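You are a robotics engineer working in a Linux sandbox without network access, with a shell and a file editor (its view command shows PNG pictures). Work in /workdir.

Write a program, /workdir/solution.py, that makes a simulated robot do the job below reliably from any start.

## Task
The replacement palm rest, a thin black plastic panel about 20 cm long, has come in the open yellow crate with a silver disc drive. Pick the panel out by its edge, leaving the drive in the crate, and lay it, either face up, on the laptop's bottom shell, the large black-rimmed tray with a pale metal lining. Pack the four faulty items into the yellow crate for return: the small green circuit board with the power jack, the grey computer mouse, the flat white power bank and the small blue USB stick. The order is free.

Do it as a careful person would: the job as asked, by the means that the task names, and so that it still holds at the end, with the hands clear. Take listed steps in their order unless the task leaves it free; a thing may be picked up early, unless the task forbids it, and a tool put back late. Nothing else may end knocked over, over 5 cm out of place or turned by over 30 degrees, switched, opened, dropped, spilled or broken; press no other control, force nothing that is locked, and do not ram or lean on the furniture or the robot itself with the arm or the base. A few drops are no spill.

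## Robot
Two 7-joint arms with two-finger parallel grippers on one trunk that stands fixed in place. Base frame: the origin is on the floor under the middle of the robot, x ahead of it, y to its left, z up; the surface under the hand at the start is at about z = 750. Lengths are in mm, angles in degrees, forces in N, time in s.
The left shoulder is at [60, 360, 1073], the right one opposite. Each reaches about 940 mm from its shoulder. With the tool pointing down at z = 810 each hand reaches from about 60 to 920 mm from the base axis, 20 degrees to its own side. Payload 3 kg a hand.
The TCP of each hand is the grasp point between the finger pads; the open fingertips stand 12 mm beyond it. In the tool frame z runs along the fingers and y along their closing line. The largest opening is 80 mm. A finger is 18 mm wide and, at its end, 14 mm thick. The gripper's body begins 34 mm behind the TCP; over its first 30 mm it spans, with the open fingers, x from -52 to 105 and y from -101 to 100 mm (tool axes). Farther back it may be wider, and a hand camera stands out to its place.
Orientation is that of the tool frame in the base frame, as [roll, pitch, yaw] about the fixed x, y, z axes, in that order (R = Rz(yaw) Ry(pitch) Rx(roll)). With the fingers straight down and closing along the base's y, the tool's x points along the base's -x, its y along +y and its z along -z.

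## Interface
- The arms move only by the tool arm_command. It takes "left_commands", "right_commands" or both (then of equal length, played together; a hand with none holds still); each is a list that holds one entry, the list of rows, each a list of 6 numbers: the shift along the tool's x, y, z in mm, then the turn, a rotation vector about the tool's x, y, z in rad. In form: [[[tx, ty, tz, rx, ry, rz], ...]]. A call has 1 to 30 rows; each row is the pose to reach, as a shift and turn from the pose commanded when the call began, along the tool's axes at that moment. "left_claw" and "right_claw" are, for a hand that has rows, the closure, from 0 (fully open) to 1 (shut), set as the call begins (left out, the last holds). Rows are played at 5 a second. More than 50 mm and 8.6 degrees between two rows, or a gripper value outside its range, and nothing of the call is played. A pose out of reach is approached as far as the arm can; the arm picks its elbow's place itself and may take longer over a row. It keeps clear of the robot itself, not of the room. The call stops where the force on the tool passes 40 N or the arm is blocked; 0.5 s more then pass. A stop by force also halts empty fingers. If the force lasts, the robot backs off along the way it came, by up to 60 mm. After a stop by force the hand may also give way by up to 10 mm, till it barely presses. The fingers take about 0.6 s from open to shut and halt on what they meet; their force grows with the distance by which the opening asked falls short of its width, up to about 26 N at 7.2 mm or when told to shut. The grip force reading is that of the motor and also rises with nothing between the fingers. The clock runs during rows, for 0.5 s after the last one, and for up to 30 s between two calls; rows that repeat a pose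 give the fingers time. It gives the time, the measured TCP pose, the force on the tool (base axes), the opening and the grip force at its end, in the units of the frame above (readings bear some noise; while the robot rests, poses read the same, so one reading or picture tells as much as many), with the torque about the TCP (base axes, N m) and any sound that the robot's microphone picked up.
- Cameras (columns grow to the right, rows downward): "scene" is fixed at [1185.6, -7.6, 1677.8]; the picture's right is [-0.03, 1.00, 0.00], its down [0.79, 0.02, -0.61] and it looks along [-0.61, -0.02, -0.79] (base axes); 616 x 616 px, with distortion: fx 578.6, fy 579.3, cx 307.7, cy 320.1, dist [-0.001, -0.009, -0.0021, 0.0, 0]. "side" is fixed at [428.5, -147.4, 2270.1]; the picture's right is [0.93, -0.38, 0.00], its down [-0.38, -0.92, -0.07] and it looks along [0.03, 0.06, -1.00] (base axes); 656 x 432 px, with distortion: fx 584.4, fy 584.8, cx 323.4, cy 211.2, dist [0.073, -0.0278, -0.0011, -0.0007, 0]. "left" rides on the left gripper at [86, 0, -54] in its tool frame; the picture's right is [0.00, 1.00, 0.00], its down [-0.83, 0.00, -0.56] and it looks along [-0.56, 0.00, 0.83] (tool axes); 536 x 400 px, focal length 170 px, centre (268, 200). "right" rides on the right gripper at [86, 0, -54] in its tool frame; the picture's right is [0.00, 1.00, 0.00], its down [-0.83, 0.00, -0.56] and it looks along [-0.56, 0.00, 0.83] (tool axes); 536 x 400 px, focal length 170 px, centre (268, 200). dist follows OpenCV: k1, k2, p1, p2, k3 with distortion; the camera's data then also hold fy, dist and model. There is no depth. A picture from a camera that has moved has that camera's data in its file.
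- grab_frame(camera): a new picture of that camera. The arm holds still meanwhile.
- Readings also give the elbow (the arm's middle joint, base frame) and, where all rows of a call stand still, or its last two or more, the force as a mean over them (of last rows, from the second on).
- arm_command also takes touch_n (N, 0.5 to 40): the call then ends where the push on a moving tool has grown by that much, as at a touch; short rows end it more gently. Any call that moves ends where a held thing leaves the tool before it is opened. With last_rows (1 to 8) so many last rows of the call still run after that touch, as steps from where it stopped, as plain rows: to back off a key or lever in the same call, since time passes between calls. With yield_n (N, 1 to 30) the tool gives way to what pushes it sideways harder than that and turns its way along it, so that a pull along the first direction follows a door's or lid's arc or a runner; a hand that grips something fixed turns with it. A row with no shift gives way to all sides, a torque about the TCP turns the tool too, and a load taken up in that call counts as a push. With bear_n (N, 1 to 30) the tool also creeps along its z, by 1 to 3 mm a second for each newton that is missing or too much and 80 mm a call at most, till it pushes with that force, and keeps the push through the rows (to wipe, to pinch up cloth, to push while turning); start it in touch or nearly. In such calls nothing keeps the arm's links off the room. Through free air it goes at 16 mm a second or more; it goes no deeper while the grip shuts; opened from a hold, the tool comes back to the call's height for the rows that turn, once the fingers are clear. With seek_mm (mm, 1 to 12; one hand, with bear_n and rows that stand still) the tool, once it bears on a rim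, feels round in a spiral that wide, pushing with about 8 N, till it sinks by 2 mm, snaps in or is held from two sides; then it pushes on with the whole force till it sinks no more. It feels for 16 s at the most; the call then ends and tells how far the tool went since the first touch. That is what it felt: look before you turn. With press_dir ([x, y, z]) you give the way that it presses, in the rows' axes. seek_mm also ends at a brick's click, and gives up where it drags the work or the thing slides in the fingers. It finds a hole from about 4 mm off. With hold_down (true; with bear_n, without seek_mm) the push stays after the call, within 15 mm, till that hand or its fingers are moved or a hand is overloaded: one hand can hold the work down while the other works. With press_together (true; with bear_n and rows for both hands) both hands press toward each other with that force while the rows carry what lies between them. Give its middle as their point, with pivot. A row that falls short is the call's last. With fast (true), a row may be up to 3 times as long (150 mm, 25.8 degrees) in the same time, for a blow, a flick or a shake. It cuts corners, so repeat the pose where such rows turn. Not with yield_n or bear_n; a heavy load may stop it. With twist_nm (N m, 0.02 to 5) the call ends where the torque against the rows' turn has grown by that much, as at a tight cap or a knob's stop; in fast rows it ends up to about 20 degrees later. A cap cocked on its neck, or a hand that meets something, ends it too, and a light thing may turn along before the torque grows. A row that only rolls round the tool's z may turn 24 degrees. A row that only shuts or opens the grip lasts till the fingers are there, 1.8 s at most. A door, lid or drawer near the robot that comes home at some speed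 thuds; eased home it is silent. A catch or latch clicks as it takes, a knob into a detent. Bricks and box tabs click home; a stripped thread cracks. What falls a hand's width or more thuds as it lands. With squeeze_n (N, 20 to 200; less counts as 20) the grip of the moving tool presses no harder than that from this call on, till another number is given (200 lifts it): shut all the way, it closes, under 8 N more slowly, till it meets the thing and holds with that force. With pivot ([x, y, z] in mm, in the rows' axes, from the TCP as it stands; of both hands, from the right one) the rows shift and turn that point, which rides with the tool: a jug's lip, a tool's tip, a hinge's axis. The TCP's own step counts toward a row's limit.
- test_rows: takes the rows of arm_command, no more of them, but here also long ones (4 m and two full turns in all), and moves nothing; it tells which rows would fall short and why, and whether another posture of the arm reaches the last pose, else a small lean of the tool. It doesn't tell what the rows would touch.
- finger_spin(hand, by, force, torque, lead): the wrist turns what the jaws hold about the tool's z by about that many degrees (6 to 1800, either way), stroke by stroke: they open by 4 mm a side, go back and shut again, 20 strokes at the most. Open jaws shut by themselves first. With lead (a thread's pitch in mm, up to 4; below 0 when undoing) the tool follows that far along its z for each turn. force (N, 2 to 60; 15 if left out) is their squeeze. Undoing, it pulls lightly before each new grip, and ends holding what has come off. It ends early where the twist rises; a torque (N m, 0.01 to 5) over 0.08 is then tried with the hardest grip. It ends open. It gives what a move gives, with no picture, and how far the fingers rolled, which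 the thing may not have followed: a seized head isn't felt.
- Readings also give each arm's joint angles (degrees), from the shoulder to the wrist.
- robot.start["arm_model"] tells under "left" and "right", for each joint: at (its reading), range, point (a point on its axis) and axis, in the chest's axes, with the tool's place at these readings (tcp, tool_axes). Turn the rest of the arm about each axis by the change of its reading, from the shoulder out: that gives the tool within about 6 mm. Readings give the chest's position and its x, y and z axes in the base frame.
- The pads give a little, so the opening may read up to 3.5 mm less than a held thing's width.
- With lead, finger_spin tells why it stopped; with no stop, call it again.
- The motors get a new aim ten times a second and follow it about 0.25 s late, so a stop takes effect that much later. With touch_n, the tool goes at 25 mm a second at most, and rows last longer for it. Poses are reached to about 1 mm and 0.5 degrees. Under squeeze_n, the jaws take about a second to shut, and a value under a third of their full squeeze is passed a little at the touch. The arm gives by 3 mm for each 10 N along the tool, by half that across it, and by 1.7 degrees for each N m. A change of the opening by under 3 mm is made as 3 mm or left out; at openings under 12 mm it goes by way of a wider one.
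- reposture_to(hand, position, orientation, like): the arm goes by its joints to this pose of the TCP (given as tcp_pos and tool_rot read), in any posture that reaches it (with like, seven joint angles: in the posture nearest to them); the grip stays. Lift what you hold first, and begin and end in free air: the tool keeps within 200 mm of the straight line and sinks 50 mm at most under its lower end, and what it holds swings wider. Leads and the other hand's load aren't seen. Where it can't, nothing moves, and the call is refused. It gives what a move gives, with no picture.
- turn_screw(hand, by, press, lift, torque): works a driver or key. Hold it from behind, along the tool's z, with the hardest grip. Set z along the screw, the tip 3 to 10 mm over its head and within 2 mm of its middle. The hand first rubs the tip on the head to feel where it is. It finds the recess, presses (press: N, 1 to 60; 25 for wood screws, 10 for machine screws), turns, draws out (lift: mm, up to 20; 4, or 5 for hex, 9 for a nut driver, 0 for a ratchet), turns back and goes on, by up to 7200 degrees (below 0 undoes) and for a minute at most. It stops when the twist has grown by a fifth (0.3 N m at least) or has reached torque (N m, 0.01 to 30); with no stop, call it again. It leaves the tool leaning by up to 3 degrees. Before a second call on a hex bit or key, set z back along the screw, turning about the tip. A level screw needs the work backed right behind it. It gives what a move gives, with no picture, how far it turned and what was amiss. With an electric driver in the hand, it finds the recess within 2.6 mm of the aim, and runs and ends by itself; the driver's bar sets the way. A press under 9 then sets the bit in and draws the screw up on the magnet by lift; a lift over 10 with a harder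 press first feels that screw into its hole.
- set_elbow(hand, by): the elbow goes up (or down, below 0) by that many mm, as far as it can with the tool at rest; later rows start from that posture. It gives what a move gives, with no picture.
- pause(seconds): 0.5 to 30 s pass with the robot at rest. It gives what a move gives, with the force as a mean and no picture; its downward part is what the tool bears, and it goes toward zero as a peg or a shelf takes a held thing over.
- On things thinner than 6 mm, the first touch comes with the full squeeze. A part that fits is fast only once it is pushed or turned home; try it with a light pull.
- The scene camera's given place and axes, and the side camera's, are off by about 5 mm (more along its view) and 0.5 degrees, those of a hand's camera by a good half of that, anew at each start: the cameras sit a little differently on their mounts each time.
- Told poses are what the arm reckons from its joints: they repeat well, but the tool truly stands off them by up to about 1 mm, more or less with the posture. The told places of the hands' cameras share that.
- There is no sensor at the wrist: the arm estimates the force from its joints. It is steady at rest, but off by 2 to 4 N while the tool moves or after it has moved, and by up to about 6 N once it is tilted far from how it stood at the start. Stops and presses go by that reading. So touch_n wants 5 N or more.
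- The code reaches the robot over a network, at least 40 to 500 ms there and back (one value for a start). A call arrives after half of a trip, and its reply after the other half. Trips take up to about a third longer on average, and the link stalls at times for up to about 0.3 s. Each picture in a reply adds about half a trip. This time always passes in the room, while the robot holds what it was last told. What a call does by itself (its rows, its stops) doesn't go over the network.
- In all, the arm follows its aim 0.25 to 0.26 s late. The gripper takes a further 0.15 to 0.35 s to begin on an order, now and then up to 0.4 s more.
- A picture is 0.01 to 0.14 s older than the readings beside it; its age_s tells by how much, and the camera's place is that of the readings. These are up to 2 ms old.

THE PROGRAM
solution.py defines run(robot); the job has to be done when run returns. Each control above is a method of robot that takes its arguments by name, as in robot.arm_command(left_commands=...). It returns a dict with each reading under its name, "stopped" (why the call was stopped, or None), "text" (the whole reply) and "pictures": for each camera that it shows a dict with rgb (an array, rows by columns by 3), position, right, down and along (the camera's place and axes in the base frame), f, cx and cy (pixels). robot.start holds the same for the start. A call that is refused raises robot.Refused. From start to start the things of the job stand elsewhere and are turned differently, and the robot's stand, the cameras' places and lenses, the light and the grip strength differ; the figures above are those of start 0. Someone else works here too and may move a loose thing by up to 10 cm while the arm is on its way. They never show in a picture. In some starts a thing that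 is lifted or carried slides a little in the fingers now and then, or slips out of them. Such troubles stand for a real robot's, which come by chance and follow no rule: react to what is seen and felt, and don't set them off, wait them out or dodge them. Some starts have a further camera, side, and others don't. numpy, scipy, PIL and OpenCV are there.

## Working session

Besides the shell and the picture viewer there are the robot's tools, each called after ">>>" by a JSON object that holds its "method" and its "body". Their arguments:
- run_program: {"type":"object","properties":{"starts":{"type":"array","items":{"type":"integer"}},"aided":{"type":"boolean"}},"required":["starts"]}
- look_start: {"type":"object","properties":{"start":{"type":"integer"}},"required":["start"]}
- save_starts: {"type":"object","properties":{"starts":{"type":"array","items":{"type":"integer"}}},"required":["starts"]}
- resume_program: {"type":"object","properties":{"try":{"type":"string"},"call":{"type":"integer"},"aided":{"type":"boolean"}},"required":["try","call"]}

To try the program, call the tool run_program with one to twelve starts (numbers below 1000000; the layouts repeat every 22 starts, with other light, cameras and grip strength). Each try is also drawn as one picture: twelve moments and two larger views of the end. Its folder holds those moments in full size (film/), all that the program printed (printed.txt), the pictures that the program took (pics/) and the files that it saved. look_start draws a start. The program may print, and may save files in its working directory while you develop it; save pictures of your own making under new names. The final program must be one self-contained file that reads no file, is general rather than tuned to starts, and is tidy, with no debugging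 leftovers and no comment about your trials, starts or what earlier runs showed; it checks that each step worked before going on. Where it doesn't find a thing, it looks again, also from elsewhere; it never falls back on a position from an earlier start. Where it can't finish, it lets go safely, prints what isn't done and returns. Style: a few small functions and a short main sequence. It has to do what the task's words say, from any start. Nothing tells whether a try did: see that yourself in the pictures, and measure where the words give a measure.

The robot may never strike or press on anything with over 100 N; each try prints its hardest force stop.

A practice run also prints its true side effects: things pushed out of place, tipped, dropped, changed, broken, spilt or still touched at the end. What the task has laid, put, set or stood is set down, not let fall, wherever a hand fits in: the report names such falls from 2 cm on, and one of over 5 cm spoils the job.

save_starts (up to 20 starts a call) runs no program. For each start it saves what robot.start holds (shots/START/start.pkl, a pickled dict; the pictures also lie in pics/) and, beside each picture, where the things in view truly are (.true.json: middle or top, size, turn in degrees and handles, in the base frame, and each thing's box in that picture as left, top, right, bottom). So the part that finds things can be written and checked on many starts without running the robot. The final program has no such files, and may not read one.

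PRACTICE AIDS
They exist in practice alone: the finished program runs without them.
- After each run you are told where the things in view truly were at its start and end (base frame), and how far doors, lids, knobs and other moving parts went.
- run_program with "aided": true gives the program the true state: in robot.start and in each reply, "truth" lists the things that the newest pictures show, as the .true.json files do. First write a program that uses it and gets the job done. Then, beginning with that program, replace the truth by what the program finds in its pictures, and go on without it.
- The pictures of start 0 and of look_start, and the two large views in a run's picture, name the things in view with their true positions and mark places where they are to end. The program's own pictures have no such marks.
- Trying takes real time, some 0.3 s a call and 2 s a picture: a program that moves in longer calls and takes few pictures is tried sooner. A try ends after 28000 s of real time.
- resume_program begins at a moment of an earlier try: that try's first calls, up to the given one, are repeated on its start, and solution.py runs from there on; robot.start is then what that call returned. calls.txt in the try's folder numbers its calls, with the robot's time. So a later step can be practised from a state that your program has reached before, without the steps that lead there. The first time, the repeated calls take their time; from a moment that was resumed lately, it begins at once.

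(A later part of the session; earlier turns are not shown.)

>>> {"method": "run_program", "body": {"starts": [244,245,246,247,248,249,250,251,252,253,254,255], "aided": false}}

```text
start 244: the program ran to its end; ended at 338 s after 142 calls; force stops 0; side effects: none; picture: runs/051_start244/film.png
truly, at the start (base frame, mm): palm rest middle [360.0, -50.0, 881.0], turned -180.0 degrees; laptop bottom shell middle [731.0, -17.0, 775.0], turned 90.0 degrees; power bank middle [434.0, 476.0, 757.0], turned 99.0 degrees; parts bin middle [394.0, -112.0, 812.0], turned 118.0 degrees; power jack board middle [326.0, 148.0, 757.0], turned -44.0 degrees; computer mouse middle [465.0, -319.0, 769.0], turned 131.0 degrees; usb stick middle [514.0, 115.0, 754.0], turned -148.0 degrees; tweezers leg middle [552.0, 253.0, 754.0], turned to -0.0 degrees (shut 0.0, open 6.0); disc drive middle [356.0, -58.0, 890.0], turned -173.0 degrees; tweezers middle [558.0, 256.0, 754.0], turned 90.0 degrees; disc drive tray middle [352.0, -69.0, 889.0], slid to 0.0 (shut 0.0, open 95.0); steel parts dish middle [630.0, 300.0, 759.0], turned 86.0 degrees; small plastic cup middle [600.0, 480.0, 772.0], turned 90.0 degrees; foam swab middle [618.0, 534.0, 753.0], turned 1.0 degrees; soldering iron cord middle [732.0, -277.0, 777.0]
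truly, at the end (base frame, mm): palm rest middle [738.0, -11.0, 782.0], turned 86.0 degrees; laptop bottom shell middle [732.0, -17.0, 775.0], turned 90.0 degrees; power bank middle [394.0, -119.0, 782.0], turned 28.0 degrees; parts bin middle [397.0, -117.0, 812.0], turned 118.0 degrees; power jack board middle [461.0, -116.0, 774.0], turned -61.0 degrees; computer mouse middle [398.0, -121.0, 810.0], turned -148.0 degrees; usb stick middle [439.0, -62.0, 771.0], turned -61.0 degrees
truly, parts that move: tweezers leg turns from 0 (shut) to 6 (open) degrees: -0 at the start, -0 to -0 on the way, -0 at the end; disc drive tray slides from 0 (shut) to 95 (open) mm: 0 at the start, 0 to 0 on the way, 0 at the end; bit case lid turns from 0 (shut) to 180 (open) degrees: 180 at the start, 180 to 180 on the way, 180 at the end; bench socket switch turns from -14 (shut) to 14 (open) degrees: -14 at the start, -14 to -14 on the way, -14 at the end; fan rotor turns from 0 (shut) to 360 (open) degrees: 0 at the start, 0 to 0 on the way, 0 at the end; multimeter dial turns from 0 (shut) to 120 (open) degrees: 0 at the start, 0 to 0 on the way, 0 at the end

start 245: the program ran to its end; ended at 376 s after 143 calls; force stops 0; side effects: none; picture: runs/051_start245/film.png
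truly, at the start (base frame, mm): palm rest middle [460.0, 50.0, 881.0], turned -180.0 degrees; laptop bottom shell middle [831.0, 83.0, 775.0], turned 90.0 degrees; power bank middle [485.0, 436.0, 758.0], turned 167.0 degrees; parts bin middle [518.0, -41.0, 812.0], turned -4.0 degrees; power jack board middle [637.0, 182.0, 757.0], turned -179.0 degrees; computer mouse middle [478.0, -305.0, 769.0], turned 118.0 degrees; usb stick middle [602.0, 253.0, 754.0], turned -142.0 degrees; disc drive eject button middle [477.0, -23.0, 890.0], slid to -0.0 (shut 0.0, open 2.0); disc drive tray middle [452.0, 31.0, 889.0], slid to 0.0 (shut 0.0, open 95.0); disc drive middle [456.0, 42.0, 890.0], turned -173.0 degrees; soldering iron plug middle [715.0, -370.0, 807.0], turned 90.0 degrees; soldering iron cord middle [832.0, -177.0, 777.0]; tweezers leg middle [652.0, 353.0, 754.0], turned to -0.0 degrees (shut 0.0, open 6.0); tweezers middle [658.0, 356.0, 754.0], turned 90.0 degrees; bench socket switch middle [715.0, -448.0, 789.0], turned to -14.0 degrees (shut -14.0, open 14.0)
truly, at the end (base frame, mm): palm rest middle [837.0, 66.0, 786.0], turned -86.0 degrees; laptop bottom shell middle [831.0, 83.0, 775.0], turned 90.0 degrees; power bank middle [525.0, -41.0, 782.0], turned 87.0 degrees; parts bin middle [525.0, -42.0, 812.0], turned -3.0 degrees; power jack board middle [489.0, -94.0, 783.0], turned 176.0 degrees; computer mouse middle [522.0, -41.0, 810.0], turned 90.0 degrees; usb stick middle [487.0, -92.0, 771.0], turned 174.0 degrees
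truly, parts that move: disc drive eject button slides from 0 (shut) to 2 (open) mm: -0 at the start, -0 to -0 on the way, -0 at the end; disc drive tray slides from 0 (shut) to 95 (open) mm: 0 at the start, 0 to 0 on the way, 0 at the end; tweezers leg turns from 0 (shut) to 6 (open) degrees: -0 at the start, -0 to -0 on the way, -0 at the end; bench socket switch turns from -14 (shut) to 14 (open) degrees: -14 at the start, -14 to -14 on the way, -14 at the end; bit case lid turns from 0 (shut) to 180 (open) degrees: 180 at the start, 180 to 180 on the way, 180 at the end; fan rotor turns from 0 (shut) to 360 (open) degrees: 0 at the start, 0 to 0 on the way, 0 at the end

start 246: the program ran to its end; ended at 386 s after 150 calls; force stops 0; side effects: none; picture: runs/051_start246/film.png
truly, at the start (base frame, mm): palm rest middle [360.0, -50.0, 881.0], turned 180.0 degrees; laptop bottom shell middle [731.0, -17.0, 775.0], turned 90.0 degrees; power bank middle [305.0, 483.0, 757.0], turned 167.0 degrees; parts bin middle [440.0, -77.0, 812.0], turned -163.0 degrees; power jack board middle [407.0, 142.0, 757.0], turned 132.0 degrees; computer mouse middle [375.0, -288.0, 769.0], turned -5.0 degrees; usb stick middle [352.0, 243.0, 754.0], turned -1.0 degrees; disc drive middle [356.0, -58.0, 890.0], turned -173.0 degrees; disc drive tray middle [352.0, -69.0, 889.0], slid to 0.0 (shut 0.0, open 95.0); tweezers leg middle [552.0, 253.0, 754.0], turned to -0.0 degrees (shut 0.0, open 6.0); tweezers middle [558.0, 256.0, 754.0], turned 90.0 degrees; steel parts dish middle [630.0, 300.0, 759.0], turned 86.0 degrees; small plastic cup middle [600.0, 480.0, 772.0], turned 90.0 degrees; soldering iron cord middle [732.0, -277.0, 777.0];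 laptop display middle [746.0, -31.0, 758.0], turned 90.0 degrees; foam swab middle [618.0, 534.0, 753.0], turned 1.0 degrees
truly, at the end (base frame, mm): palm rest middle [733.0, -7.0, 788.0], turned 179.0 degrees; laptop bottom shell middle [731.0, -17.0, 775.0], turned 90.0 degrees; power bank middle [434.0, -79.0, 782.0], turned 108.0 degrees; parts bin middle [433.0, -78.0, 812.0], turned -162.0 degrees; power jack board middle [385.0, -32.0, 783.0], turned -163.0 degrees; computer mouse middle [432.0, -78.0, 809.0], turned 99.0 degrees; usb stick middle [396.0, -20.0, 771.0], turned 18.0 degrees
truly, parts that move: disc drive tray slides from 0 (shut) to 95 (open) mm: 0 at the start, 0 to 0 on the way, 0 at the end; tweezers leg turns from 0 (shut) to 6 (open) degrees: -0 at the start, -0 to -0 on the way, -0 at the end; bit case lid turns from 0 (shut) to 180 (open) degrees: 180 at the start, 180 to 180 on the way, 180 at the end; bench socket switch turns from -14 (shut) to 14 (open) degrees: -14 at the start, -14 to -14 on the way, -14 at the end; fan rotor turns from 0 (shut) to 360 (open) degrees: 0 at the start, 0 to 0 on the way, 0 at the end; multimeter dial turns from 0 (shut) to 120 (open) degrees: 0 at the start, 0 to 0 on the way, 0 at the end

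start 247: the program ran to its end; ended at 362 s after 157 calls; force stops 0; side effects: none; picture: runs/051_start247/film.png
truly, at the start (base frame, mm): palm rest middle [360.0, -50.0, 881.0], turned -180.0 degrees; laptop bottom shell middle [731.0, -17.0, 775.0], turned 90.0 degrees; power bank middle [375.0, 356.0, 758.0], turned 112.0 degrees; parts bin middle [406.0, -104.0, 812.0], turned 35.0 degrees; power jack board middle [295.0, 130.0, 757.0], turned 120.0 degrees; computer mouse middle [489.0, -402.0, 769.0], turned 143.0 degrees; usb stick middle [380.0, 269.0, 754.0], turned 168.0 degrees; steel parts dish middle [630.0, 300.0, 759.0], turned 86.0 degrees; tweezers leg middle [552.0, 253.0, 754.0], turned to -0.0 degrees (shut 0.0, open 6.0); tweezers middle [558.0, 256.0, 754.0], turned 90.0 degrees; small plastic cup middle [600.0, 480.0, 772.0], turned 90.0 degrees; modem card middle [778.0, 265.0, 754.0], turned 78.0 degrees; soldering iron cord middle [732.0, -277.0, 777.0]; laptop speaker middle [783.0, 224.0, 756.0], turned 105.0 degrees; disc drive tray middle [352.0, -69.0, 889.0], slid to 0.0 (shut 0.0, open 95.0); disc drive middle [356.0, -58.0, 890.0], turned -173.0 degrees
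truly, at the end (base frame, mm): palm rest middle [736.0, -27.0, 786.0], turned -86.0 degrees; laptop bottom shell middle [731.0, -17.0, 775.0], turned 90.0 degrees; power bank middle [401.0, -108.0, 782.0], turned -56.0 degrees; parts bin middle [401.0, -108.0, 812.0], turned 34.0 degrees; power jack board middle [404.0, -169.0, 778.0], turned 22.0 degrees; computer mouse middle [406.0, -104.0, 808.0], turned 130.0 degrees; usb stick middle [409.0, -190.0, 771.0], turned -152.0 degrees
truly, parts that move: tweezers leg turns from 0 (shut) to 6 (open) degrees: -0 at the start, -0 to -0 on the way, -0 at the end; disc drive tray slides from 0 (shut) to 95 (open) mm: 0 at the start, 0 to 0 on the way, 0 at the end; bit case lid turns from 0 (shut) to 180 (open) degrees: 180 at the start, 180 to 180 on the way, 180 at the end; bench socket switch turns from -14 (shut) to 14 (open) degrees: -14 at the start, -14 to -14 on the way, -14 at the end; fan rotor turns from 0 (shut) to 360 (open) degrees: 0 at the start, 0 to 0 on the way, 0 at the end
Setback: the USB stick has moved

start 248: the program ran to its end; ended at 410 s after 180 calls; force stops 0; side effects: none; picture: runs/051_start248/film.png
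truly, at the start (base frame, mm): palm rest middle [410.0, 0.0, 881.0], turned -180.0 degrees; laptop bottom shell middle [781.0, 33.0, 775.0], turned 90.0 degrees; power bank middle [541.0, 528.0, 758.0], turned -171.0 degrees; parts bin middle [454.0, 16.0, 812.0], turned -99.0 degrees; power jack board middle [387.0, 185.0, 757.0], turned 10.0 degrees; computer mouse middle [405.0, -365.0, 769.0], turned 15.0 degrees; usb stick middle [529.0, 174.0, 754.0], turned 112.0 degrees; disc drive eject button middle [427.0, -73.0, 890.0], slid to -0.0 (shut 0.0, open 2.0); disc drive middle [406.0, -8.0, 890.0], turned -173.0 degrees; disc drive tray middle [402.0, -19.0, 889.0], slid to 0.0 (shut 0.0, open 95.0); soldering iron cord middle [782.0, -227.0, 777.0]; laptop display middle [796.0, 19.0, 758.0], turned 90.0 degrees; soldering iron plug middle [665.0, -420.0, 807.0], turned 90.0 degrees; tweezers leg middle [602.0, 303.0, 754.0], turned to -0.0 degrees (shut 0.0, open 6.0); tweezers middle [608.0, 306.0, 754.0], turned 90.0 degrees; display hinge rail middle [841.0, -165.0, 754.0], turned 177.0 degrees
truly, at the end (base frame, mm): palm rest middle [780.0, 53.0, 785.0], turned -178.0 degrees; laptop bottom shell middle [781.0, 33.0, 775.0], turned 90.0 degrees; power bank middle [461.0, 26.0, 784.0], turned 171.0 degrees; parts bin middle [455.0, 27.0, 812.0], turned -99.0 degrees; power jack board middle [430.0, 71.0, 777.0], turned -99.0 degrees; computer mouse middle [467.0, 32.0, 812.0], turned -11.0 degrees; usb stick middle [388.0, 19.0, 771.0], turned 81.0 degrees
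truly, parts that move: disc drive eject button slides from 0 (shut) to 2 (open) mm: -0 at the start, -0 to -0 on the way, -0 at the end; disc drive tray slides from 0 (shut) to 95 (open) mm: 0 at the start, 0 to 0 on the way, 0 at the end; tweezers leg turns from 0 (shut) to 6 (open) degrees: -0 at the start, -0 to -0 on the way, -0 at the end; bench socket switch turns from -14 (shut) to 14 (open) degrees: -14 at the start, -14 to -14 on the way, -14 at the end; fan rotor turns from 0 (shut) to 360 (open) degrees: 0 at the start, 0 to 0 on the way, 0 at the end; hinge leaf turns from 0 (shut) to 175 (open) degrees: -0 at the start, -0 to -0 on the way, -0 at the end; bit case lid turns from 0 (shut) to 180 (open) degrees: 180 at the start, 180 to 180 on the way, 180 at the end; multimeter dial turns from 0 (shut) to 120 (open) degrees: 0 at the start, 0 to 0 on the way, 0 at the end
Setback: the left arm was stopped: stopped in row 16 (left hand): the held thing left the tool; the commanded pose is now the measured one
Setback: the left arm was stopped: stopped in row 8 (left hand): the held thing left the tool; the commanded pose is now the measured one

start 249: the program ran to its end; ended at 401 s after 195 calls; force stops 0; side effects: power bank was dropped, not set down; power bank was let fall 7 cm into its place; picture: runs/051_start249/film.png
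truly, at the start (base frame, mm): palm rest middle [310.0, -50.0, 881.0], turned -180.0 degrees; laptop bottom shell middle [681.0, -17.0, 775.0], turned 90.0 degrees; power bank middle [296.0, 521.0, 757.0], turned -162.0 degrees; parts bin middle [298.0, -131.0, 812.0], turned -2.0 degrees; power jack board middle [411.0, 189.0, 757.0], turned -166.0 degrees; computer mouse middle [337.0, -522.0, 769.0], turned -149.0 degrees; usb stick middle [366.0, 271.0, 754.0], turned 40.0 degrees; disc drive middle [306.0, -58.0, 890.0], turned -173.0 degrees; disc drive tray middle [302.0, -69.0, 889.0], slid to 0.0 (shut 0.0, open 95.0); soldering iron cord middle [682.0, -277.0, 777.0]; laptop display middle [696.0, -31.0, 758.0], turned 90.0 degrees; tweezers leg middle [502.0, 253.0, 754.0], turned to -0.0 degrees (shut 0.0, open 6.0); tweezers middle [508.0, 256.0, 754.0], turned 90.0 degrees; steel parts dish middle [580.0, 300.0, 759.0], turned 86.0 degrees; display hinge rail middle [740.0, -215.0, 754.0], turned 177.0 degrees; small plastic cup middle [550.0, 480.0, 772.0], turned 90.0 degrees
truly, at the end (base frame, mm): palm rest middle [683.0, -30.0, 786.0], turned -86.0 degrees; laptop bottom shell middle [681.0, -17.0, 775.0], turned 90.0 degrees; power bank middle [289.0, -136.0, 787.0], turned 86.0 degrees; parts bin middle [289.0, -132.0, 812.0], turned -4.0 degrees; power jack board middle [249.0, -184.0, 779.0], turned 172.0 degrees; computer mouse middle [284.0, -50.0, 773.0], turned -91.0 degrees; usb stick middle [253.0, -229.0, 763.0], turned -7.0 degrees
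truly, parts that move: disc drive tray slides from 0 (shut) to 95 (open) mm: 0 at the start, 0 to 0 on the way, 0 at the end; tweezers leg turns from 0 (shut) to 6 (open) degrees: -0 at the start, -0 to -0 on the way, -0 at the end; bit case lid turns from 0 (shut) to 180 (open) degrees: 180 at the start, 180 to 180 on the way, 180 at the end; bench socket switch turns from -14 (shut) to 14 (open) degrees: -14 at the start, -14 to -14 on the way, -14 at the end; fan rotor turns from 0 (shut) to 360 (open) degrees: 0 at the start, 0 to 0 on the way, 0 at the end; multimeter dial turns from 0 (shut) to 120 (open) degrees: 0 at the start, 0 to 0 on the way, 0 at the end; hinge leaf turns from 0 (shut) to 175 (open) degrees: -0 at the start, -0 to -0 on the way, -0 at the end; board holder jaw slides from 0 (shut) to 60 (open) mm: -0 at the start, -0 to -0 on the way, -0 at the end
Setback: the circuit board has moved
Setback: the left arm was stopped: stopped in row 10 (left hand): the held thing left the tool; the commanded pose is now the measured one

start 250: the program ran to its end; ended at 446 s after 177 calls; force stops 0; side effects: none; picture: runs/051_start250/film.png
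truly, at the start (base frame, mm): palm rest middle [360.0, -50.0, 881.0], turned -180.0 degrees; laptop bottom shell middle [731.0, -17.0, 775.0], turned 90.0 degrees; power bank middle [468.0, 434.0, 758.0], turned -91.0 degrees; parts bin middle [400.0, -120.0, 812.0], turned 43.0 degrees; power jack board middle [387.0, 208.0, 757.0], turned 31.0 degrees; computer mouse middle [457.0, -330.0, 769.0], turned -86.0 degrees; usb stick middle [320.0, 95.0, 754.0], turned -139.0 degrees; disc drive middle [356.0, -58.0, 890.0], turned -173.0 degrees; disc drive tray middle [352.0, -69.0, 889.0], slid to 0.0 (shut 0.0, open 95.0); steel parts dish middle [630.0, 300.0, 759.0], turned 86.0 degrees; tweezers middle [558.0, 256.0, 754.0], turned 90.0 degrees; tweezers leg middle [552.0, 253.0, 754.0], turned to -0.0 degrees (shut 0.0, open 6.0); modem card middle [778.0, 265.0, 754.0], turned 78.0 degrees; laptop speaker middle [783.0, 224.0, 756.0], turned 105.0 degrees; soldering iron cord middle [732.0, -277.0, 777.0]; small plastic cup middle [600.0, 480.0, 772.0], turned 90.0 degrees
truly, at the end (base frame, mm): palm rest middle [733.0, -30.0, 786.0], turned -180.0 degrees; laptop bottom shell middle [731.0, -17.0, 775.0], turned 90.0 degrees; power bank middle [392.0, -125.0, 783.0], turned 133.0 degrees; parts bin middle [393.0, -126.0, 812.0], turned 43.0 degrees; power jack board middle [396.0, -183.0, 781.0], turned 30.0 degrees; computer mouse middle [395.0, -120.0, 810.0], turned -41.0 degrees; usb stick middle [419.0, -211.0, 758.0], turned -126.0 degrees
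truly, parts that move: disc drive tray slides from 0 (shut) to 95 (open) mm: 0 at the start, 0 to 0 on the way, 0 at the end; tweezers leg turns from 0 (shut) to 6 (open) degrees: -0 at the start, -0 to -0 on the way, -0 at the end; bit case lid turns from 0 (shut) to 180 (open) degrees: 180 at the start, 180 to 180 on the way, 180 at the end; bench socket switch turns from -14 (shut) to 14 (open) degrees: -14 at the start, -14 to -14 on the way, -14 at the end; fan rotor turns from 0 (shut) to 360 (open) degrees: 0 at the start, 0 to 0 on the way, 0 at the end; multimeter dial turns from 0 (shut) to 120 (open) degrees: 0 at the start, 0 to 0 on the way, 0 at the end; hinge leaf turns from 0 (shut) to 175 (open) degrees: -0 at the start, -0 to -0 on the way, -0 at the end
Setback: the right arm was stopped: stopped in row 15 (right hand): the held thing left the tool; the commanded pose is now the measured one

start 251: the program ran to its end; ended at 394 s after 165 calls; force stops 0; side effects: disc tray was changed; picture: runs/051_start251/film.png
truly, at the start (base frame, mm): palm rest middle [460.0, -50.0, 881.0], turned -180.0 degrees; laptop bottom shell middle [831.0, -17.0, 775.0], turned 90.0 degrees; power bank middle [441.0, 454.0, 757.0], turned -85.0 degrees; parts bin middle [445.0, -106.0, 812.0], turned -177.0 degrees; power jack board middle [398.0, 216.0, 757.0], turned -152.0 degrees; computer mouse middle [436.0, -336.0, 769.0], turned 24.0 degrees; usb stick middle [486.0, 163.0, 754.0], turned 20.0 degrees; disc drive tray middle [452.0, -69.0, 889.0], slid to 0.0 (shut 0.0, open 95.0); disc drive middle [456.0, -58.0, 890.0], turned -173.0 degrees
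truly, at the end (base frame, mm): palm rest middle [833.0, -15.0, 788.0], turned -180.0 degrees; laptop bottom shell middle [831.0, -17.0, 775.0], turned 90.0 degrees; power bank middle [441.0, -106.0, 782.0], turned -86.0 degrees; parts bin middle [441.0, -106.0, 812.0], turned -176.0 degrees; power jack board middle [403.0, -48.0, 783.0], turned -177.0 degrees; computer mouse middle [437.0, -106.0, 809.0], turned 91.0 degrees; usb stick middle [413.0, -42.0, 771.0], turned 4.0 degrees
truly, parts that move: disc drive tray slides from 0 (shut) to 95 (open) mm: 0 at the start, 0 to 6.5 on the way, 6.5 at the end; tweezers leg turns from 0 (shut) to 6 (open) degrees: -0 at the start, -0 to -0 on the way, -0 at the end; bit case lid turns from 0 (shut) to 180 (open) degrees: 180 at the start, 180 to 180 on the way, 180 at the end; disc drive eject button slides from 0 (shut) to 2 (open) mm: -0 at the start, -0 to -0 on the way, -0 at the end; fan rotor turns from 0 (shut) to 360 (open) degrees: 0 at the start, 0 to 0 on the way, 0 at the end; multimeter dial turns from 0 (shut) to 120 (open) degrees: 0 at the start, 0 to 0 on the way, 0 at the end; bench socket switch turns from -14 (shut) to 14 (open) degrees: -14 at the start, -14 to -14 on the way, -14 at the end
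Setback: the circuit board has moved

start 252: the program ran to its end; ended at 365 s after 165 calls; force stops 0; side effects: none; picture: runs/051_start252/film.png
truly, at the start (base frame, mm): palm rest middle [468.0, -41.0, 839.0], turned -164.0 degrees; laptop bottom shell middle [831.0, -17.0, 775.0], turned 90.0 degrees; power bank middle [478.0, 343.0, 758.0], turned 97.0 degrees; parts bin middle [548.0, 52.0, 812.0], turned -178.0 degrees; power jack board middle [403.0, 183.0, 757.0], turned 170.0 degrees; computer mouse middle [469.0, -404.0, 769.0], turned -47.0 degrees; usb stick middle [503.0, 220.0, 754.0], turned 63.0 degrees; tweezers leg middle [652.0, 253.0, 754.0], turned to -0.0 degrees (shut 0.0, open 6.0); tweezers middle [658.0, 256.0, 754.0], turned 90.0 degrees; disc drive middle [398.0, -80.0, 756.0], turned -162.0 degrees; disc drive tray middle [397.0, -92.0, 755.0], slid to 0.0 (shut 0.0, open 95.0)
truly, at the end (base frame, mm): palm rest middle [822.0, -10.0, 785.0], turned 93.0 degrees; laptop bottom shell middle [831.0, -17.0, 775.0], turned 90.0 degrees; power bank middle [550.0, 94.0, 774.0], turned 94.0 degrees; parts bin middle [553.0, 52.0, 812.0], turned -176.0 degrees; power jack board middle [515.0, 89.0, 761.0], turned 167.0 degrees; computer mouse middle [557.0, 73.0, 799.0], turned -85.0 degrees; usb stick middle [527.0, 115.0, 758.0], turned -23.0 degrees
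truly, parts that move: tweezers leg turns from 0 (shut) to 6 (open) degrees: -0 at the start, -0 to -0 on the way, -0 at the end; disc drive tray slides from 0 (shut) to 95 (open) mm: 0 at the start, 0 to 0 on the way, 0 at the end; bit case lid turns from 0 (shut) to 180 (open) degrees: 180 at the start, 180 to 180 on the way, 180 at the end; fan rotor turns from 0 (shut) to 360 (open) degrees: 0 at the start, 0 to 0 on the way, 0 at the end; hinge leaf turns from 0 (shut) to 175 (open) degrees: -0 at the start, -0 to -0 on the way, -0 at the end; multimeter dial turns from 0 (shut) to 120 (open) degrees: 0 at the start, 0 to 0 on the way, 0 at the end; bench socket switch turns from -14 (shut) to 14 (open) degrees: -14 at the start, -14 to -14 on the way, -14 at the end
The drive is not seen lying in the crate; it is left where it is.
Setback: the right arm was stopped: stopped in row 6 (right hand): the held thing left the tool; the commanded pose is now the measured one

start 253: the program ran to its end; ended at 430 s after 168 calls; force stops 0; side effects: none; picture: runs/051_start253/film.png
truly, at the start (base frame, mm): palm rest middle [311.0, -37.0, 841.0], turned -179.0 degrees; laptop bottom shell middle [681.0, 33.0, 775.0], turned 90.0 degrees; power bank middle [395.0, 302.0, 758.0], turned -87.0 degrees; parts bin middle [326.0, -77.0, 812.0], turned -89.0 degrees; power jack board middle [256.0, 160.0, 757.0], turned 19.0 degrees; computer mouse middle [285.0, -367.0, 769.0], turned -69.0 degrees; usb stick middle [340.0, 164.0, 754.0], turned -71.0 degrees; steel parts dish middle [580.0, 350.0, 759.0], turned 86.0 degrees; tweezers leg middle [502.0, 303.0, 754.0], turned to -0.0 degrees (shut 0.0, open 6.0); tweezers middle [508.0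, 306.0, 754.0], turned 90.0 degrees; disc drive middle [317.0, -80.0, 808.0], turned -179.0 degrees; disc drive tray middle [312.0, -86.0, 799.0], slid to 0.0 (shut 0.0, open 95.0); modem card middle [728.0, 315.0, 754.0], turned 78.0 degrees; small plastic cup middle [550.0, 530.0, 772.0], turned 90.0 degrees; laptop speaker middle [733.0, 274.0, 756.0], turned 105.0 degrees; latch block middle [775.0, 329.0, 757.0], turned 110.0 degrees
truly, at the end (base frame, mm): palm rest middle [680.0, 47.0, 785.0], turned 1.0 degrees; laptop bottom shell middle [681.0, 33.0, 775.0], turned 90.0 degrees; power bank middle [325.0, -77.0, 782.0], turned -179.0 degrees; parts bin middle [326.0, -77.0, 812.0], turned -89.0 degrees; power jack board middle [271.0, -117.0, 774.0], turned 91.0 degrees; computer mouse middle [326.0, -74.0, 809.0], turned 1.0 degrees; usb stick middle [264.0, -58.0, 771.0], turned -90.0 degrees
truly, parts that move: tweezers leg turns from 0 (shut) to 6 (open) degrees: -0 at the start, -0 to -0 on the way, -0 at the end; disc drive tray slides from 0 (shut) to 95 (open) mm: 0 at the start, 0 to 0 on the way, 0 at the end; bit case lid turns from 0 (shut) to 180 (open) degrees: 180 at the start, 180 to 180 on the way, 180 at the end; fan rotor turns from 0 (shut) to 360 (open) degrees: 0 at the start, 0 to 0 on the way, 0 at the end; bench socket switch turns from -14 (shut) to 14 (open) degrees: -14 at the start, -14 to -14 on the way, -14 at the end; hinge leaf turns from 0 (shut) to 175 (open) degrees: -0 at the start, -0 to -0 on the way, -0 at the end; multimeter dial turns from 0 (shut) to 120 (open) degrees: 0 at the start, 0 to 0 on the way, 0 at the end
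Setback: the power bank has moved

start 254: the program ran to its end; ended at 359 s after 164 calls; force stops 0; side effects: none; picture: runs/051_start254/film.png
truly, at the start (base frame, mm): palm rest middle [414.0, -26.0, 847.0], turned -175.0 degrees; laptop bottom shell middle [781.0, 33.0, 775.0], turned 90.0 degrees; power bank middle [428.0, 360.0, 758.0], turned -136.0 degrees; parts bin middle [425.0, -75.0, 812.0], turned 95.0 degrees; power jack board middle [550.0, 156.0, 757.0], turned 173.0 degrees; computer mouse middle [489.0, -406.0, 769.0], turned -154.0 degrees; usb stick middle [501.0, 229.0, 754.0], turned 142.0 degrees; tweezers leg middle [602.0, 303.0, 754.0], turned to -0.0 degrees (shut 0.0, open 6.0); tweezers middle [608.0, 306.0, 754.0], turned 90.0 degrees; steel parts dish middle [680.0, 350.0, 759.0], turned 86.0 degrees; disc drive middle [414.0, -53.0, 816.0], turned -175.0 degrees; disc drive tray middle [410.0, -57.0, 806.0], slid to 0.0 (shut 0.0, open 95.0); small plastic cup middle [650.0, 530.0, 772.0], turned 90.0 degrees; modem card middle [828.0, 315.0, 754.0], turned 78.0 degrees; laptop speaker middle [833.0, 274.0, 756.0], turned 105.0 degrees
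truly, at the end (base frame, mm): palm rest middle [778.0, 30.0, 784.0], turned 178.0 degrees; laptop bottom shell middle [781.0, 33.0, 775.0], turned 90.0 degrees; power bank middle [425.0, -73.0, 782.0], turned -175.0 degrees; parts bin middle [425.0, -73.0, 812.0], turned 95.0 degrees; power jack board middle [481.0, -99.0, 774.0], turned -85.0 degrees; computer mouse middle [425.0, -73.0, 809.0], turned -173.0 degrees; usb stick middle [500.0, -36.0, 758.0], turned 91.0 degrees
truly, parts that move: tweezers leg turns from 0 (shut) to 6 (open) degrees: -0 at the start, -0 to -0 on the way, -0 at the end; disc drive tray slides from 0 (shut) to 95 (open) mm: 0 at the start, 0 to 0 on the way, 0 at the end; bit case lid turns from 0 (shut) to 180 (open) degrees: 180 at the start, 180 to 180 on the way, 180 at the end; bench socket switch turns from -14 (shut) to 14 (open) degrees: -14 at the start, -14 to -14 on the way, -14 at the end; fan rotor turns from 0 (shut) to 360 (open) degrees: 0 at the start, 0 to 0 on the way, 0 at the end; hinge leaf turns from 0 (shut) to 175 (open) degrees: -0 at the start, -0 to -0 on the way, -0 at the end; board holder jaw slides from 0 (shut) to 60 (open) mm: -0 at the start, -0 to -0 on the way, -0 at the end
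Setback: the circuit board has moved

start 255: the program ran to its end; ended at 398 s after 170 calls; force stops 0; side effects: none; picture: runs/051_start255/film.png
truly, at the start (base frame, mm): palm rest middle [360.0, -50.0, 881.0], turned -180.0 degrees; laptop bottom shell middle [731.0, -17.0, 775.0], turned 90.0 degrees; power bank middle [442.0, 369.0, 758.0], turned 77.0 degrees; parts bin middle [380.0, -6.0, 812.0], turned 118.0 degrees; power jack board middle [305.0, 261.0, 757.0], turned -90.0 degrees; computer mouse middle [413.0, -518.0, 769.0], turned -95.0 degrees; usb stick middle [484.0, 212.0, 754.0], turned 171.0 degrees; soldering iron cord middle [732.0, -277.0, 777.0]; steel parts dish middle [630.0, 300.0, 759.0], turned 86.0 degrees; soldering iron plug middle [615.0, -470.0, 807.0], turned 90.0 degrees; tweezers middle [558.0, 256.0, 754.0], turned 90.0 degrees; tweezers leg middle [552.0, 253.0, 754.0], turned to -0.0 degrees (shut 0.0, open 6.0); modem card middle [778.0, 265.0, 754.0], turned 78.0 degrees; laptop speaker middle [783.0, 224.0, 756.0], turned 105.0 degrees; disc drive tray middle [352.0, -69.0, 889.0], slid to 0.0 (shut 0.0, open 95.0); display hinge rail middle [791.0, -215.0, 754.0], turned 177.0 degrees
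truly, at the end (base frame, mm): palm rest middle [732.0, 0.0, 788.0], turned -179.0 degrees; laptop bottom shell middle [731.0, -17.0, 775.0], turned 90.0 degrees; power bank middle [407.0, 19.0, 788.0], turned 29.0 degrees; parts bin middle [377.0, 2.0, 812.0], turned 119.0 degrees; power jack board middle [435.0, -3.0, 774.0], turned -61.0 degrees; computer mouse middle [406.0, 20.0, 815.0], turned 31.0 degrees; usb stick middle [397.0, 55.0, 771.0], turned 119.0 degrees
truly, parts that move: tweezers leg turns from 0 (shut) to 6 (open) degrees: -0 at the start, -0 to -0 on the way, -0 at the end; disc drive tray slides from 0 (shut) to 95 (open) mm: 0 at the start, 0 to 0 on the way, 0 at the end; bit case lid turns from 0 (shut) to 180 (open) degrees: 180 at the start, 180 to 180 on the way, 180 at the end; bench socket switch turns from -14 (shut) to 14 (open) degrees: -14 at the start, -14 to -14 on the way, -14 at the end; fan rotor turns from 0 (shut) to 360 (open) degrees: 0 at the start, 0 to 0 on the way, 0 at the end; hinge leaf turns from 0 (shut) to 175 (open) degrees: -0 at the start, -0 to -0 on the way, -0 at the end; multimeter dial turns from 0 (shut) to 120 (open) degrees: 0 at the start, 0 to 0 on the way, 0 at the end; board holder jaw slides from 0 (shut) to 60 (open) mm: -0 at the start, -0 to -0 on the way, -0 at the end
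Setback: the right arm was stopped: stopped in row 10 (right hand): the held thing left the tool; the commanded pose is now the measured one
Setback: the circuit board has moved
```

View /workdir/runs/051_start251/film.png

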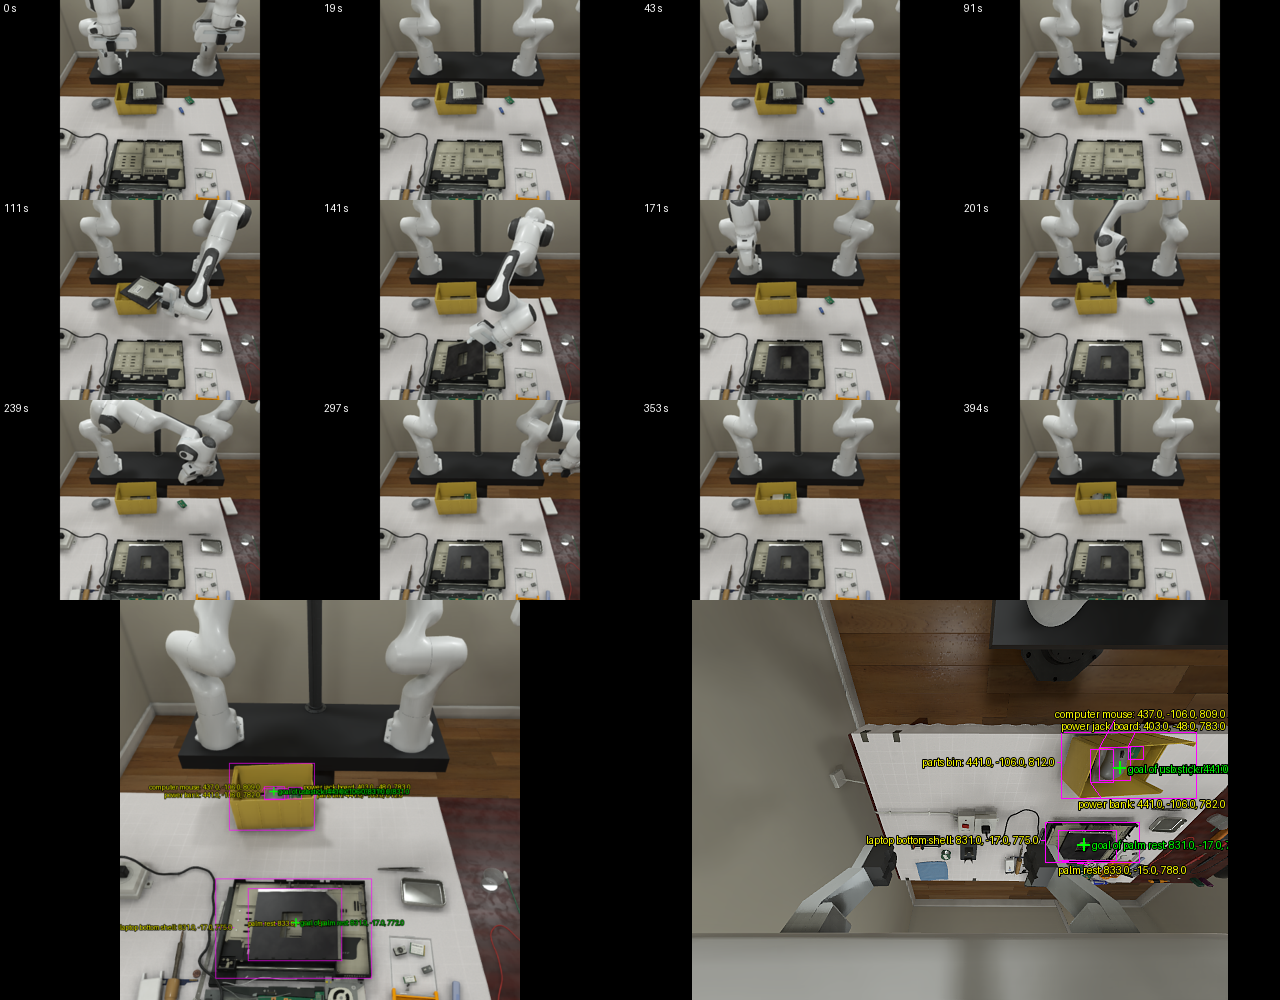

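```bash
cd /workdir; sed -n 33,75p runs/051_start251/calls.txt | tr '\n' ';'; echo; grep -l TRAY runs/*/log.txt | head -30; grep -H TRAY runs/0[234]*/log.txt | cut -c1-120 | tail -20; cat src/g_pack.py
```

```text
33 59.7 s arm_command;34 59.9 s grab_frame;35 91.0 s arm_command;36 95.5 s arm_command;37 98.3 s arm_command;38 100.4 s arm_command;39 103.9 s arm_command;40 106.2 s arm_command;41 111.4 s arm_command;42 116.6 s arm_command;43 121.8 s arm_command;44 127.1 s arm_command;45 128.2 s arm_command;46 131.6 s arm_command;47 133.5 s arm_command;48 136.4 s arm_command;49 137.4 s arm_command;50 141.2 s arm_command;51 145.3 s arm_command;52 149.4 s arm_command;53 151.2 s arm_command;54 152.6 s arm_command;55 152.8 s grab_frame;56 155.6 s arm_command;57 160.1 s arm_command;58 164.2 s arm_command;59 164.5 s grab_frame;60 165.6 s arm_command;61 168.1 s arm_command;62 168.3 s grab_frame;63 170.9 s arm_command;64 171.1 s grab_frame;65 173.6 s arm_command;66 173.8 s grab_frame;67 176.8 s arm_command;68 180.5 s arm_command;69 184.2 s arm_command;70 184.4 s grab_frame;71 187.9 s arm_command;72 190.2 s arm_command;73 190.4 s grab_frame;74 192.9 s arm_command;75 194.6 s arm_command;
runs/028_start78/log.txt
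runs/034_start167/log.txt
runs/028_start78/log.txt: 102.7  156 #47       TRAY disc drive tray 0.8
runs/028_start78/log.txt: 146.2  219 #62       TRAY disc drive tray 1.7
runs/028_start78/log.txt: 211.7  320 #97       TRAY disc drive tray 6.4
runs/034_start167/log.txt: 192.2  265 #78       TRAY disc drive tray 6.4

# ---------------------------------------------------------------- the faulty items

def level_under(points, solids, margin=0):
    """The height in the crate of whatever lies under each point, or within a margin of it."""
    level = np.full(points.shape[:-1], CRATE_FLOOR)
    for T, half in solids:
        over = np.all(abs(apply(inv(T), points))[..., :2] < half[:2] + margin, -1)
        level = np.where(over, np.maximum(level, T[2, 3] + half[2]), level)
    return level


@functools.cache
def deepest_poses(opening):
    """Tool poses in the crate's frame with the gripper along it and the camera over a side wall, each as deep as it goes."""
    wall, across, along, pitch = combinations([0, 180], np.arange(-20, 45, 4), np.arange(-71, 2, 6), [0, 8, 16, 24])
    tools, heights = shift(y=along) @ spin(Z, wall) @ shift(-across) @ DOWN @ spin(Y, pitch), np.arange(18, 80, 2)[:, None]
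    walls = [(T, half + [3, 2, 0]) for T, half in (block(low, high) for low, high in CRATE_WALLS)]
    floor = ((clearance(shift(z=heights) @ tools, hand(opening), walls) < 0.5) * heights).max(0) + 2
    return (shift(z=floor.clip(18)) @ tools)[floor < 78]


def stow_paths(scene, shape, grips):
    """For each grip, the best tool path down into the crate with the camera over either side wall; and their costs."""
    _, half = shape.solid(np.eye(4))
    opening = min(round(2 * half @ abs(grips[0, :3, 1])) + 8, 80)
    tools, packed = deepest_poses(opening), scene.packed.values()
    places, fingers = tools @ inv(grips)[:, None], apply(tools, grid([-10, 10], [-opening / 2 - 17, opening / 2 + 17], [12]).reshape(-1, 3))
    corners = apply(places, grid([-1, -0.5, 0, 0.5, 1], [-1, 0, 1], [0, 2]).reshape(-1, 3) * half)
    middles, under = (places @ pose(half * Z))[..., :3, 3], level_under(corners, packed)
    early = np.maximum((under - corners[..., 2]).max(-1), (level_under(fingers, packed) - fingers[..., 2]).max(-1)).clip(0)
    fall = middles[..., 2] + early - half[2] - level_under(middles, packed, -12 if shape.height > 30 else 0)
    room = CRATE_INSIDE - abs(corners[..., 0]).max(-1)
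    tight, slopes = half[0] > CRATE_INSIDE - 5, np.degrees(np.arcsin(places[..., 2, 0]))
    cost = 0.2 * fall + 2 * (fall - 16).clip(0) + 0.1 * abs(slopes) + 0.25 * under.max(-1) + 0.15 * np.ptp(under, axis=-1)
    across, along = (33, -65) if half[0] < 40 else (0, 0)
    cost += 0.3 * abs(abs(middles[..., 0]) - across) + 0.25 * abs(middles[..., 1] - along)
    cost[room < (-1.5 if tight else 5)] = np.inf
    best = np.stack([np.argsort(np.where(side * tools[:, 0, 0] > 0, cost, np.inf))[:, :10] for side in (-1, 1)], 1)
    chosen = np.arange(len(grips))[:, None, None], best
    steeper = tight * (np.copysign(np.maximum(abs(slopes[chosen]), 34), slopes[chosen]) - slopes[chosen])
    entries = places[chosen] @ pose(half * Z) @ spin(Y, -steeper) @ pose(-half * Z) @ grips[:, None, None]
    spare = np.maximum(early[chosen], (level_under(corners[chosen], packed, 10) - corners[chosen][..., 2]).max(-1)) + 6
    inward = np.minimum((17 - room[chosen]).clip(0), abs(middles[chosen][..., 0]))
    entries = scene.crate @ shift(-inward * np.sign(middles[chosen][..., 0]), 0, spare + 2 * inward + 1.2 * abs(steeper)) @ entries
    ends = scene.crate @ tools[best]
    paths = np.concatenate([blend(raised(entries, HOVER), entries, 6), blend(entries, shift(z=spare) @ ends, 2), ends[..., None, :, :]], -3)
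    way_in = clearance(paths[..., 2:8, :, :], hand(opening), scene.walls()).min(-1)
    cost = np.where(way_in > 2, cost[chosen] + (5 - way_in).clip(0), np.inf)
    return paths[(*np.indices(cost.shape[:2]), cost.argmin(-1))][:, :, 3:], cost.min(-1)


def carry_paths(scene, shape, starts, ends, grips):
    """Tool paths from one place to above another, bowed away from the robot and the bench's edge, that hold the thing
    no higher than need be to pass the others and the crate's rim."""
    bow = (460 - (starts + ends)[:, 0, 3] / 2).clip(0, 0.35 * norm((ends - starts)[:, :2, 3], axis=1))
    tools = shift(np.outer(bow, np.sin(np.linspace(0, np.pi, 15)))) @ np.concatenate([starts[:, None], blend(starts, ends, 14)], 1)
    lowest = apply(tools @ inv(grips)[:, None], grid([-1, 1], [-1, 1], [0]).reshape(-1, 3) * shape.solid(np.eye(4))[1])[..., 2].min(-1)
    wanted = np.interp(scene.gap(tools[..., :3, 3]), [125, 200], [TABLE + CRATE_RIM + 22, TABLE + 55])
    return shift(z=wanted - np.minimum(lowest, tools[..., 2, 3] - 15)) @ tools


def pack_paths(scene, shape):
    """Tool paths that come down round the thing, carry it and lower it into the crate; their costs; and its width in each grip."""
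    paths, costs, widths = [], [], []
    place = scene.places[shape]
    for quarter, width, length in ((0, shape.width, shape.length), (90, shape.length + shape.plug, shape.width)):
        if width > 70:
            continue
        reach = np.clip(length / 2 - max(9, 1.4 * shape.radius), 0, 30)
        yaw, along, pitch = combinations([quarter, quarter + 180], np.linspace(-reach, reach, 1 + 2 * int(reach / 7)), [-12, 0, 15, 30, 45])
        tips = spin(Z, yaw) @ shift(along, 0, max(2.5, shape.height - 41) + 9 * abs(np.sin(np.radians(pitch))))
        aims = DOWN @ spin(Y, pitch) @ shift(z=-12)
        stows, stowing = stow_paths(scene, shape, tips @ aims)
        for skew in (0, -15, 15, -30, 30) if width < 45 and length < 70 else (0, -10, 10) if width < 65 else (0,):
            tools = place @ tips @ spin(Z, skew) @ aims
            ways = np.concatenate([raised(tools, HOVER)[:, None], blend(raised(tools, HOVER), tools, 8)], 1)
            parts = hand(min(width + 30, 80))
            room = np.minimum(clearance(ways, parts, scene.solids(but=shape)[1:]).min(1), 3 * clearance(tools, parts, [shape.solid(place)]) + (width > 45) * abs(skew))
            cost = 0.12 * abs(pitch) + 0.1 * abs(along) + 0.3 * abs(skew) + 0.08 * quarter + (15 - room).clip(0)
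            cost += (-clearance(tools, parts, scene.clutter())).clip(0, 15)
            off_the_end = abs(along) + width / 2 * np.tan(np.radians(abs(skew))) > length / 2 - 7
            cost[(room < 3) | (clearance(tools, parts, [BENCH]) < 2) | off_the_end] = np.inf
            for side in (0, 1):
                carries = carry_paths(scene, shape, tools, stows[:, side, 0], tips @ aims)
                paths += list(np.concatenate([ways, blend(tools, carries[:, 0], 3)[:, :2], carries, stows[:, side]], 1))
                costs += list(cost + stowing[:, side] + 0.02 * norm(offset(tools, stows[:, side, 0])[:, 3:], axis=1))
                widths += [width] * len(tools)
    return paths, costs, widths


def pick(arms, scene, shape):
    """Grip a thing on the bench; gives the arm and its path from there into the crate."""
    paths, costs, widths = pack_paths(scene, shape)
    arm, n = approach(arms, paths, costs, scene.solids())
    tool, width, play = paths[n][8], widths[n], 8 + 0.55 * shape.height
    arm.follow([shift(z=min(shape.height, 45) + 15) @ tool], 25)
    place, score = find_shape([arm.view()], shape, scene.places[shape], (play, 12), angles=(-5, 0, 5))
    if arm.doubt < 2 and (score < 0.3 * shape.sure or np.any(abs(offset(place, scene.places[shape])) > [play, 7, 1, 1, 1, 8])):
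        raise Setback(f'the {shape.name} has moved')
    if width < 50:
        arm.grip(width + 30)
    if arm.feel([tool]) and arm.pose[2, 3] > tool[2, 3] + 0.3 * min(shape.height, 20):
        raise Setback(f'the fingers came down on something beside the {shape.name}')
    arm.way_back, squeeze = paths[n][:7:-1], max(width - 18, 0)
    if not squeeze + 5 < arm.grip(squeeze) < width + 10:
        raise Setback(f'the fingers missed the {shape.name}')
    return arm, paths[n][11:]


def stow(arm, scene, shape, path):
    """Carry the held thing over the crate, lower it until it rests or the hand goes no deeper, and let it go."""
    held = arm.width
    arm.follow(path[:15], 30, 8)
    scene.crate, above, entry, level, end = check_crate(arm, scene) @ [scene.crate, *path[[14, -4, -2, -1]]]
    arm.feel([entry, level, end])
    if arm.pose[2, 3] > TABLE + CRATE_RIM - 25:
        raise Setback(f'the {shape.name} caught on the way into the crate')
    if arm.width < min(held - 8, held / 2):
        raise Slip(f'the {shape.name} slipped out')
    del scene.places[shape]
    arm.grip(min(arm.width + 10, 80))
    arm.follow([shift(z=10) @ arm.pose, raised(shift(z=10) @ entry, arm.pose[2, 3] + 10), above], 20, 5)
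    arm.grip(80)


def drag_paths(scene, shape):
    """Tool paths that set the shut fingers on top of the thing and draw it along the bench into the open; and their costs."""
    place, others = scene.places[shape], scene.solids(but=shape)[1:]
    heading, far = combinations(range(0, 360, 15), [50, 80, 110, 140])
    moves = pose(far[:, None] * turn(Z, heading)[:, :, 0])
    ends, sweep = (moves @ place)[:, :3, 3], clearance(blend(place, moves @ place, 6), [shape.solid(np.eye(4))], others)
    cost = (130 - scene.gap(ends)).clip(0) + 0.5 * (50 - sweep[:, -1]) + 2 * (5 - sweep).clip(0).sum(1) + 0.1 * far
    cost[abs(ends[:, 0] - 450) > max(abs(place[0, 3] - 450) + 5, 70)] = np.inf
    along, across, yaw, pitch = combinations([-0.25, 0, 0.25], [-0.2, 0, 0.2], range(0, 360, 30), [-15, 0, 30, 55])
    tips = place @ shift(along * shape.length, across * shape.width, shape.height)
    tools = tips @ spin(Z, yaw) @ DOWN @ spin(Y, pitch) @ shift(9 * np.sign(pitch), 0, -12)
    paths, costs = [], []
    for n in np.argsort(cost)[:3]:
        ways = np.concatenate([raised(tools, HOVER)[:, None], blend(raised(tools, HOVER), tools, 8), blend(tools, moves[n] @ tools, 5)], 1)
        room = clearance(ways, hand(0), [BENCH, *others]).min(1)
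        paths += list(ways)
        costs += list(np.where(room > 2, 0.2 * cost[n] + 20 * abs(along) + 30 * abs(across) + 0.08 * abs(pitch) + (8 - room).clip(0), np.inf))
    return paths, costs


def drag(arms, scene, shape):
    """Draw a thing that the hand can't get round away from what is in the way."""
    paths, costs = drag_paths(scene, shape)
    arm, n = approach(arms, paths, costs, scene.solids())
    start, arm.way_back = paths[n][8], None
    move = paths[n][-1] @ inv(start)
    arm.grip(0)
    arm.follow([shift(z=20) @ start], 25)
    if arm.feel([shift(z=-0.6 * shape.height) @ start]):
        pressed = shift(z=-2.5) @ arm.pose
        arm.follow([pressed, move @ pressed], 8)
        scene.places[shape] = move @ scene.places[shape]
    arm.let_go()
```

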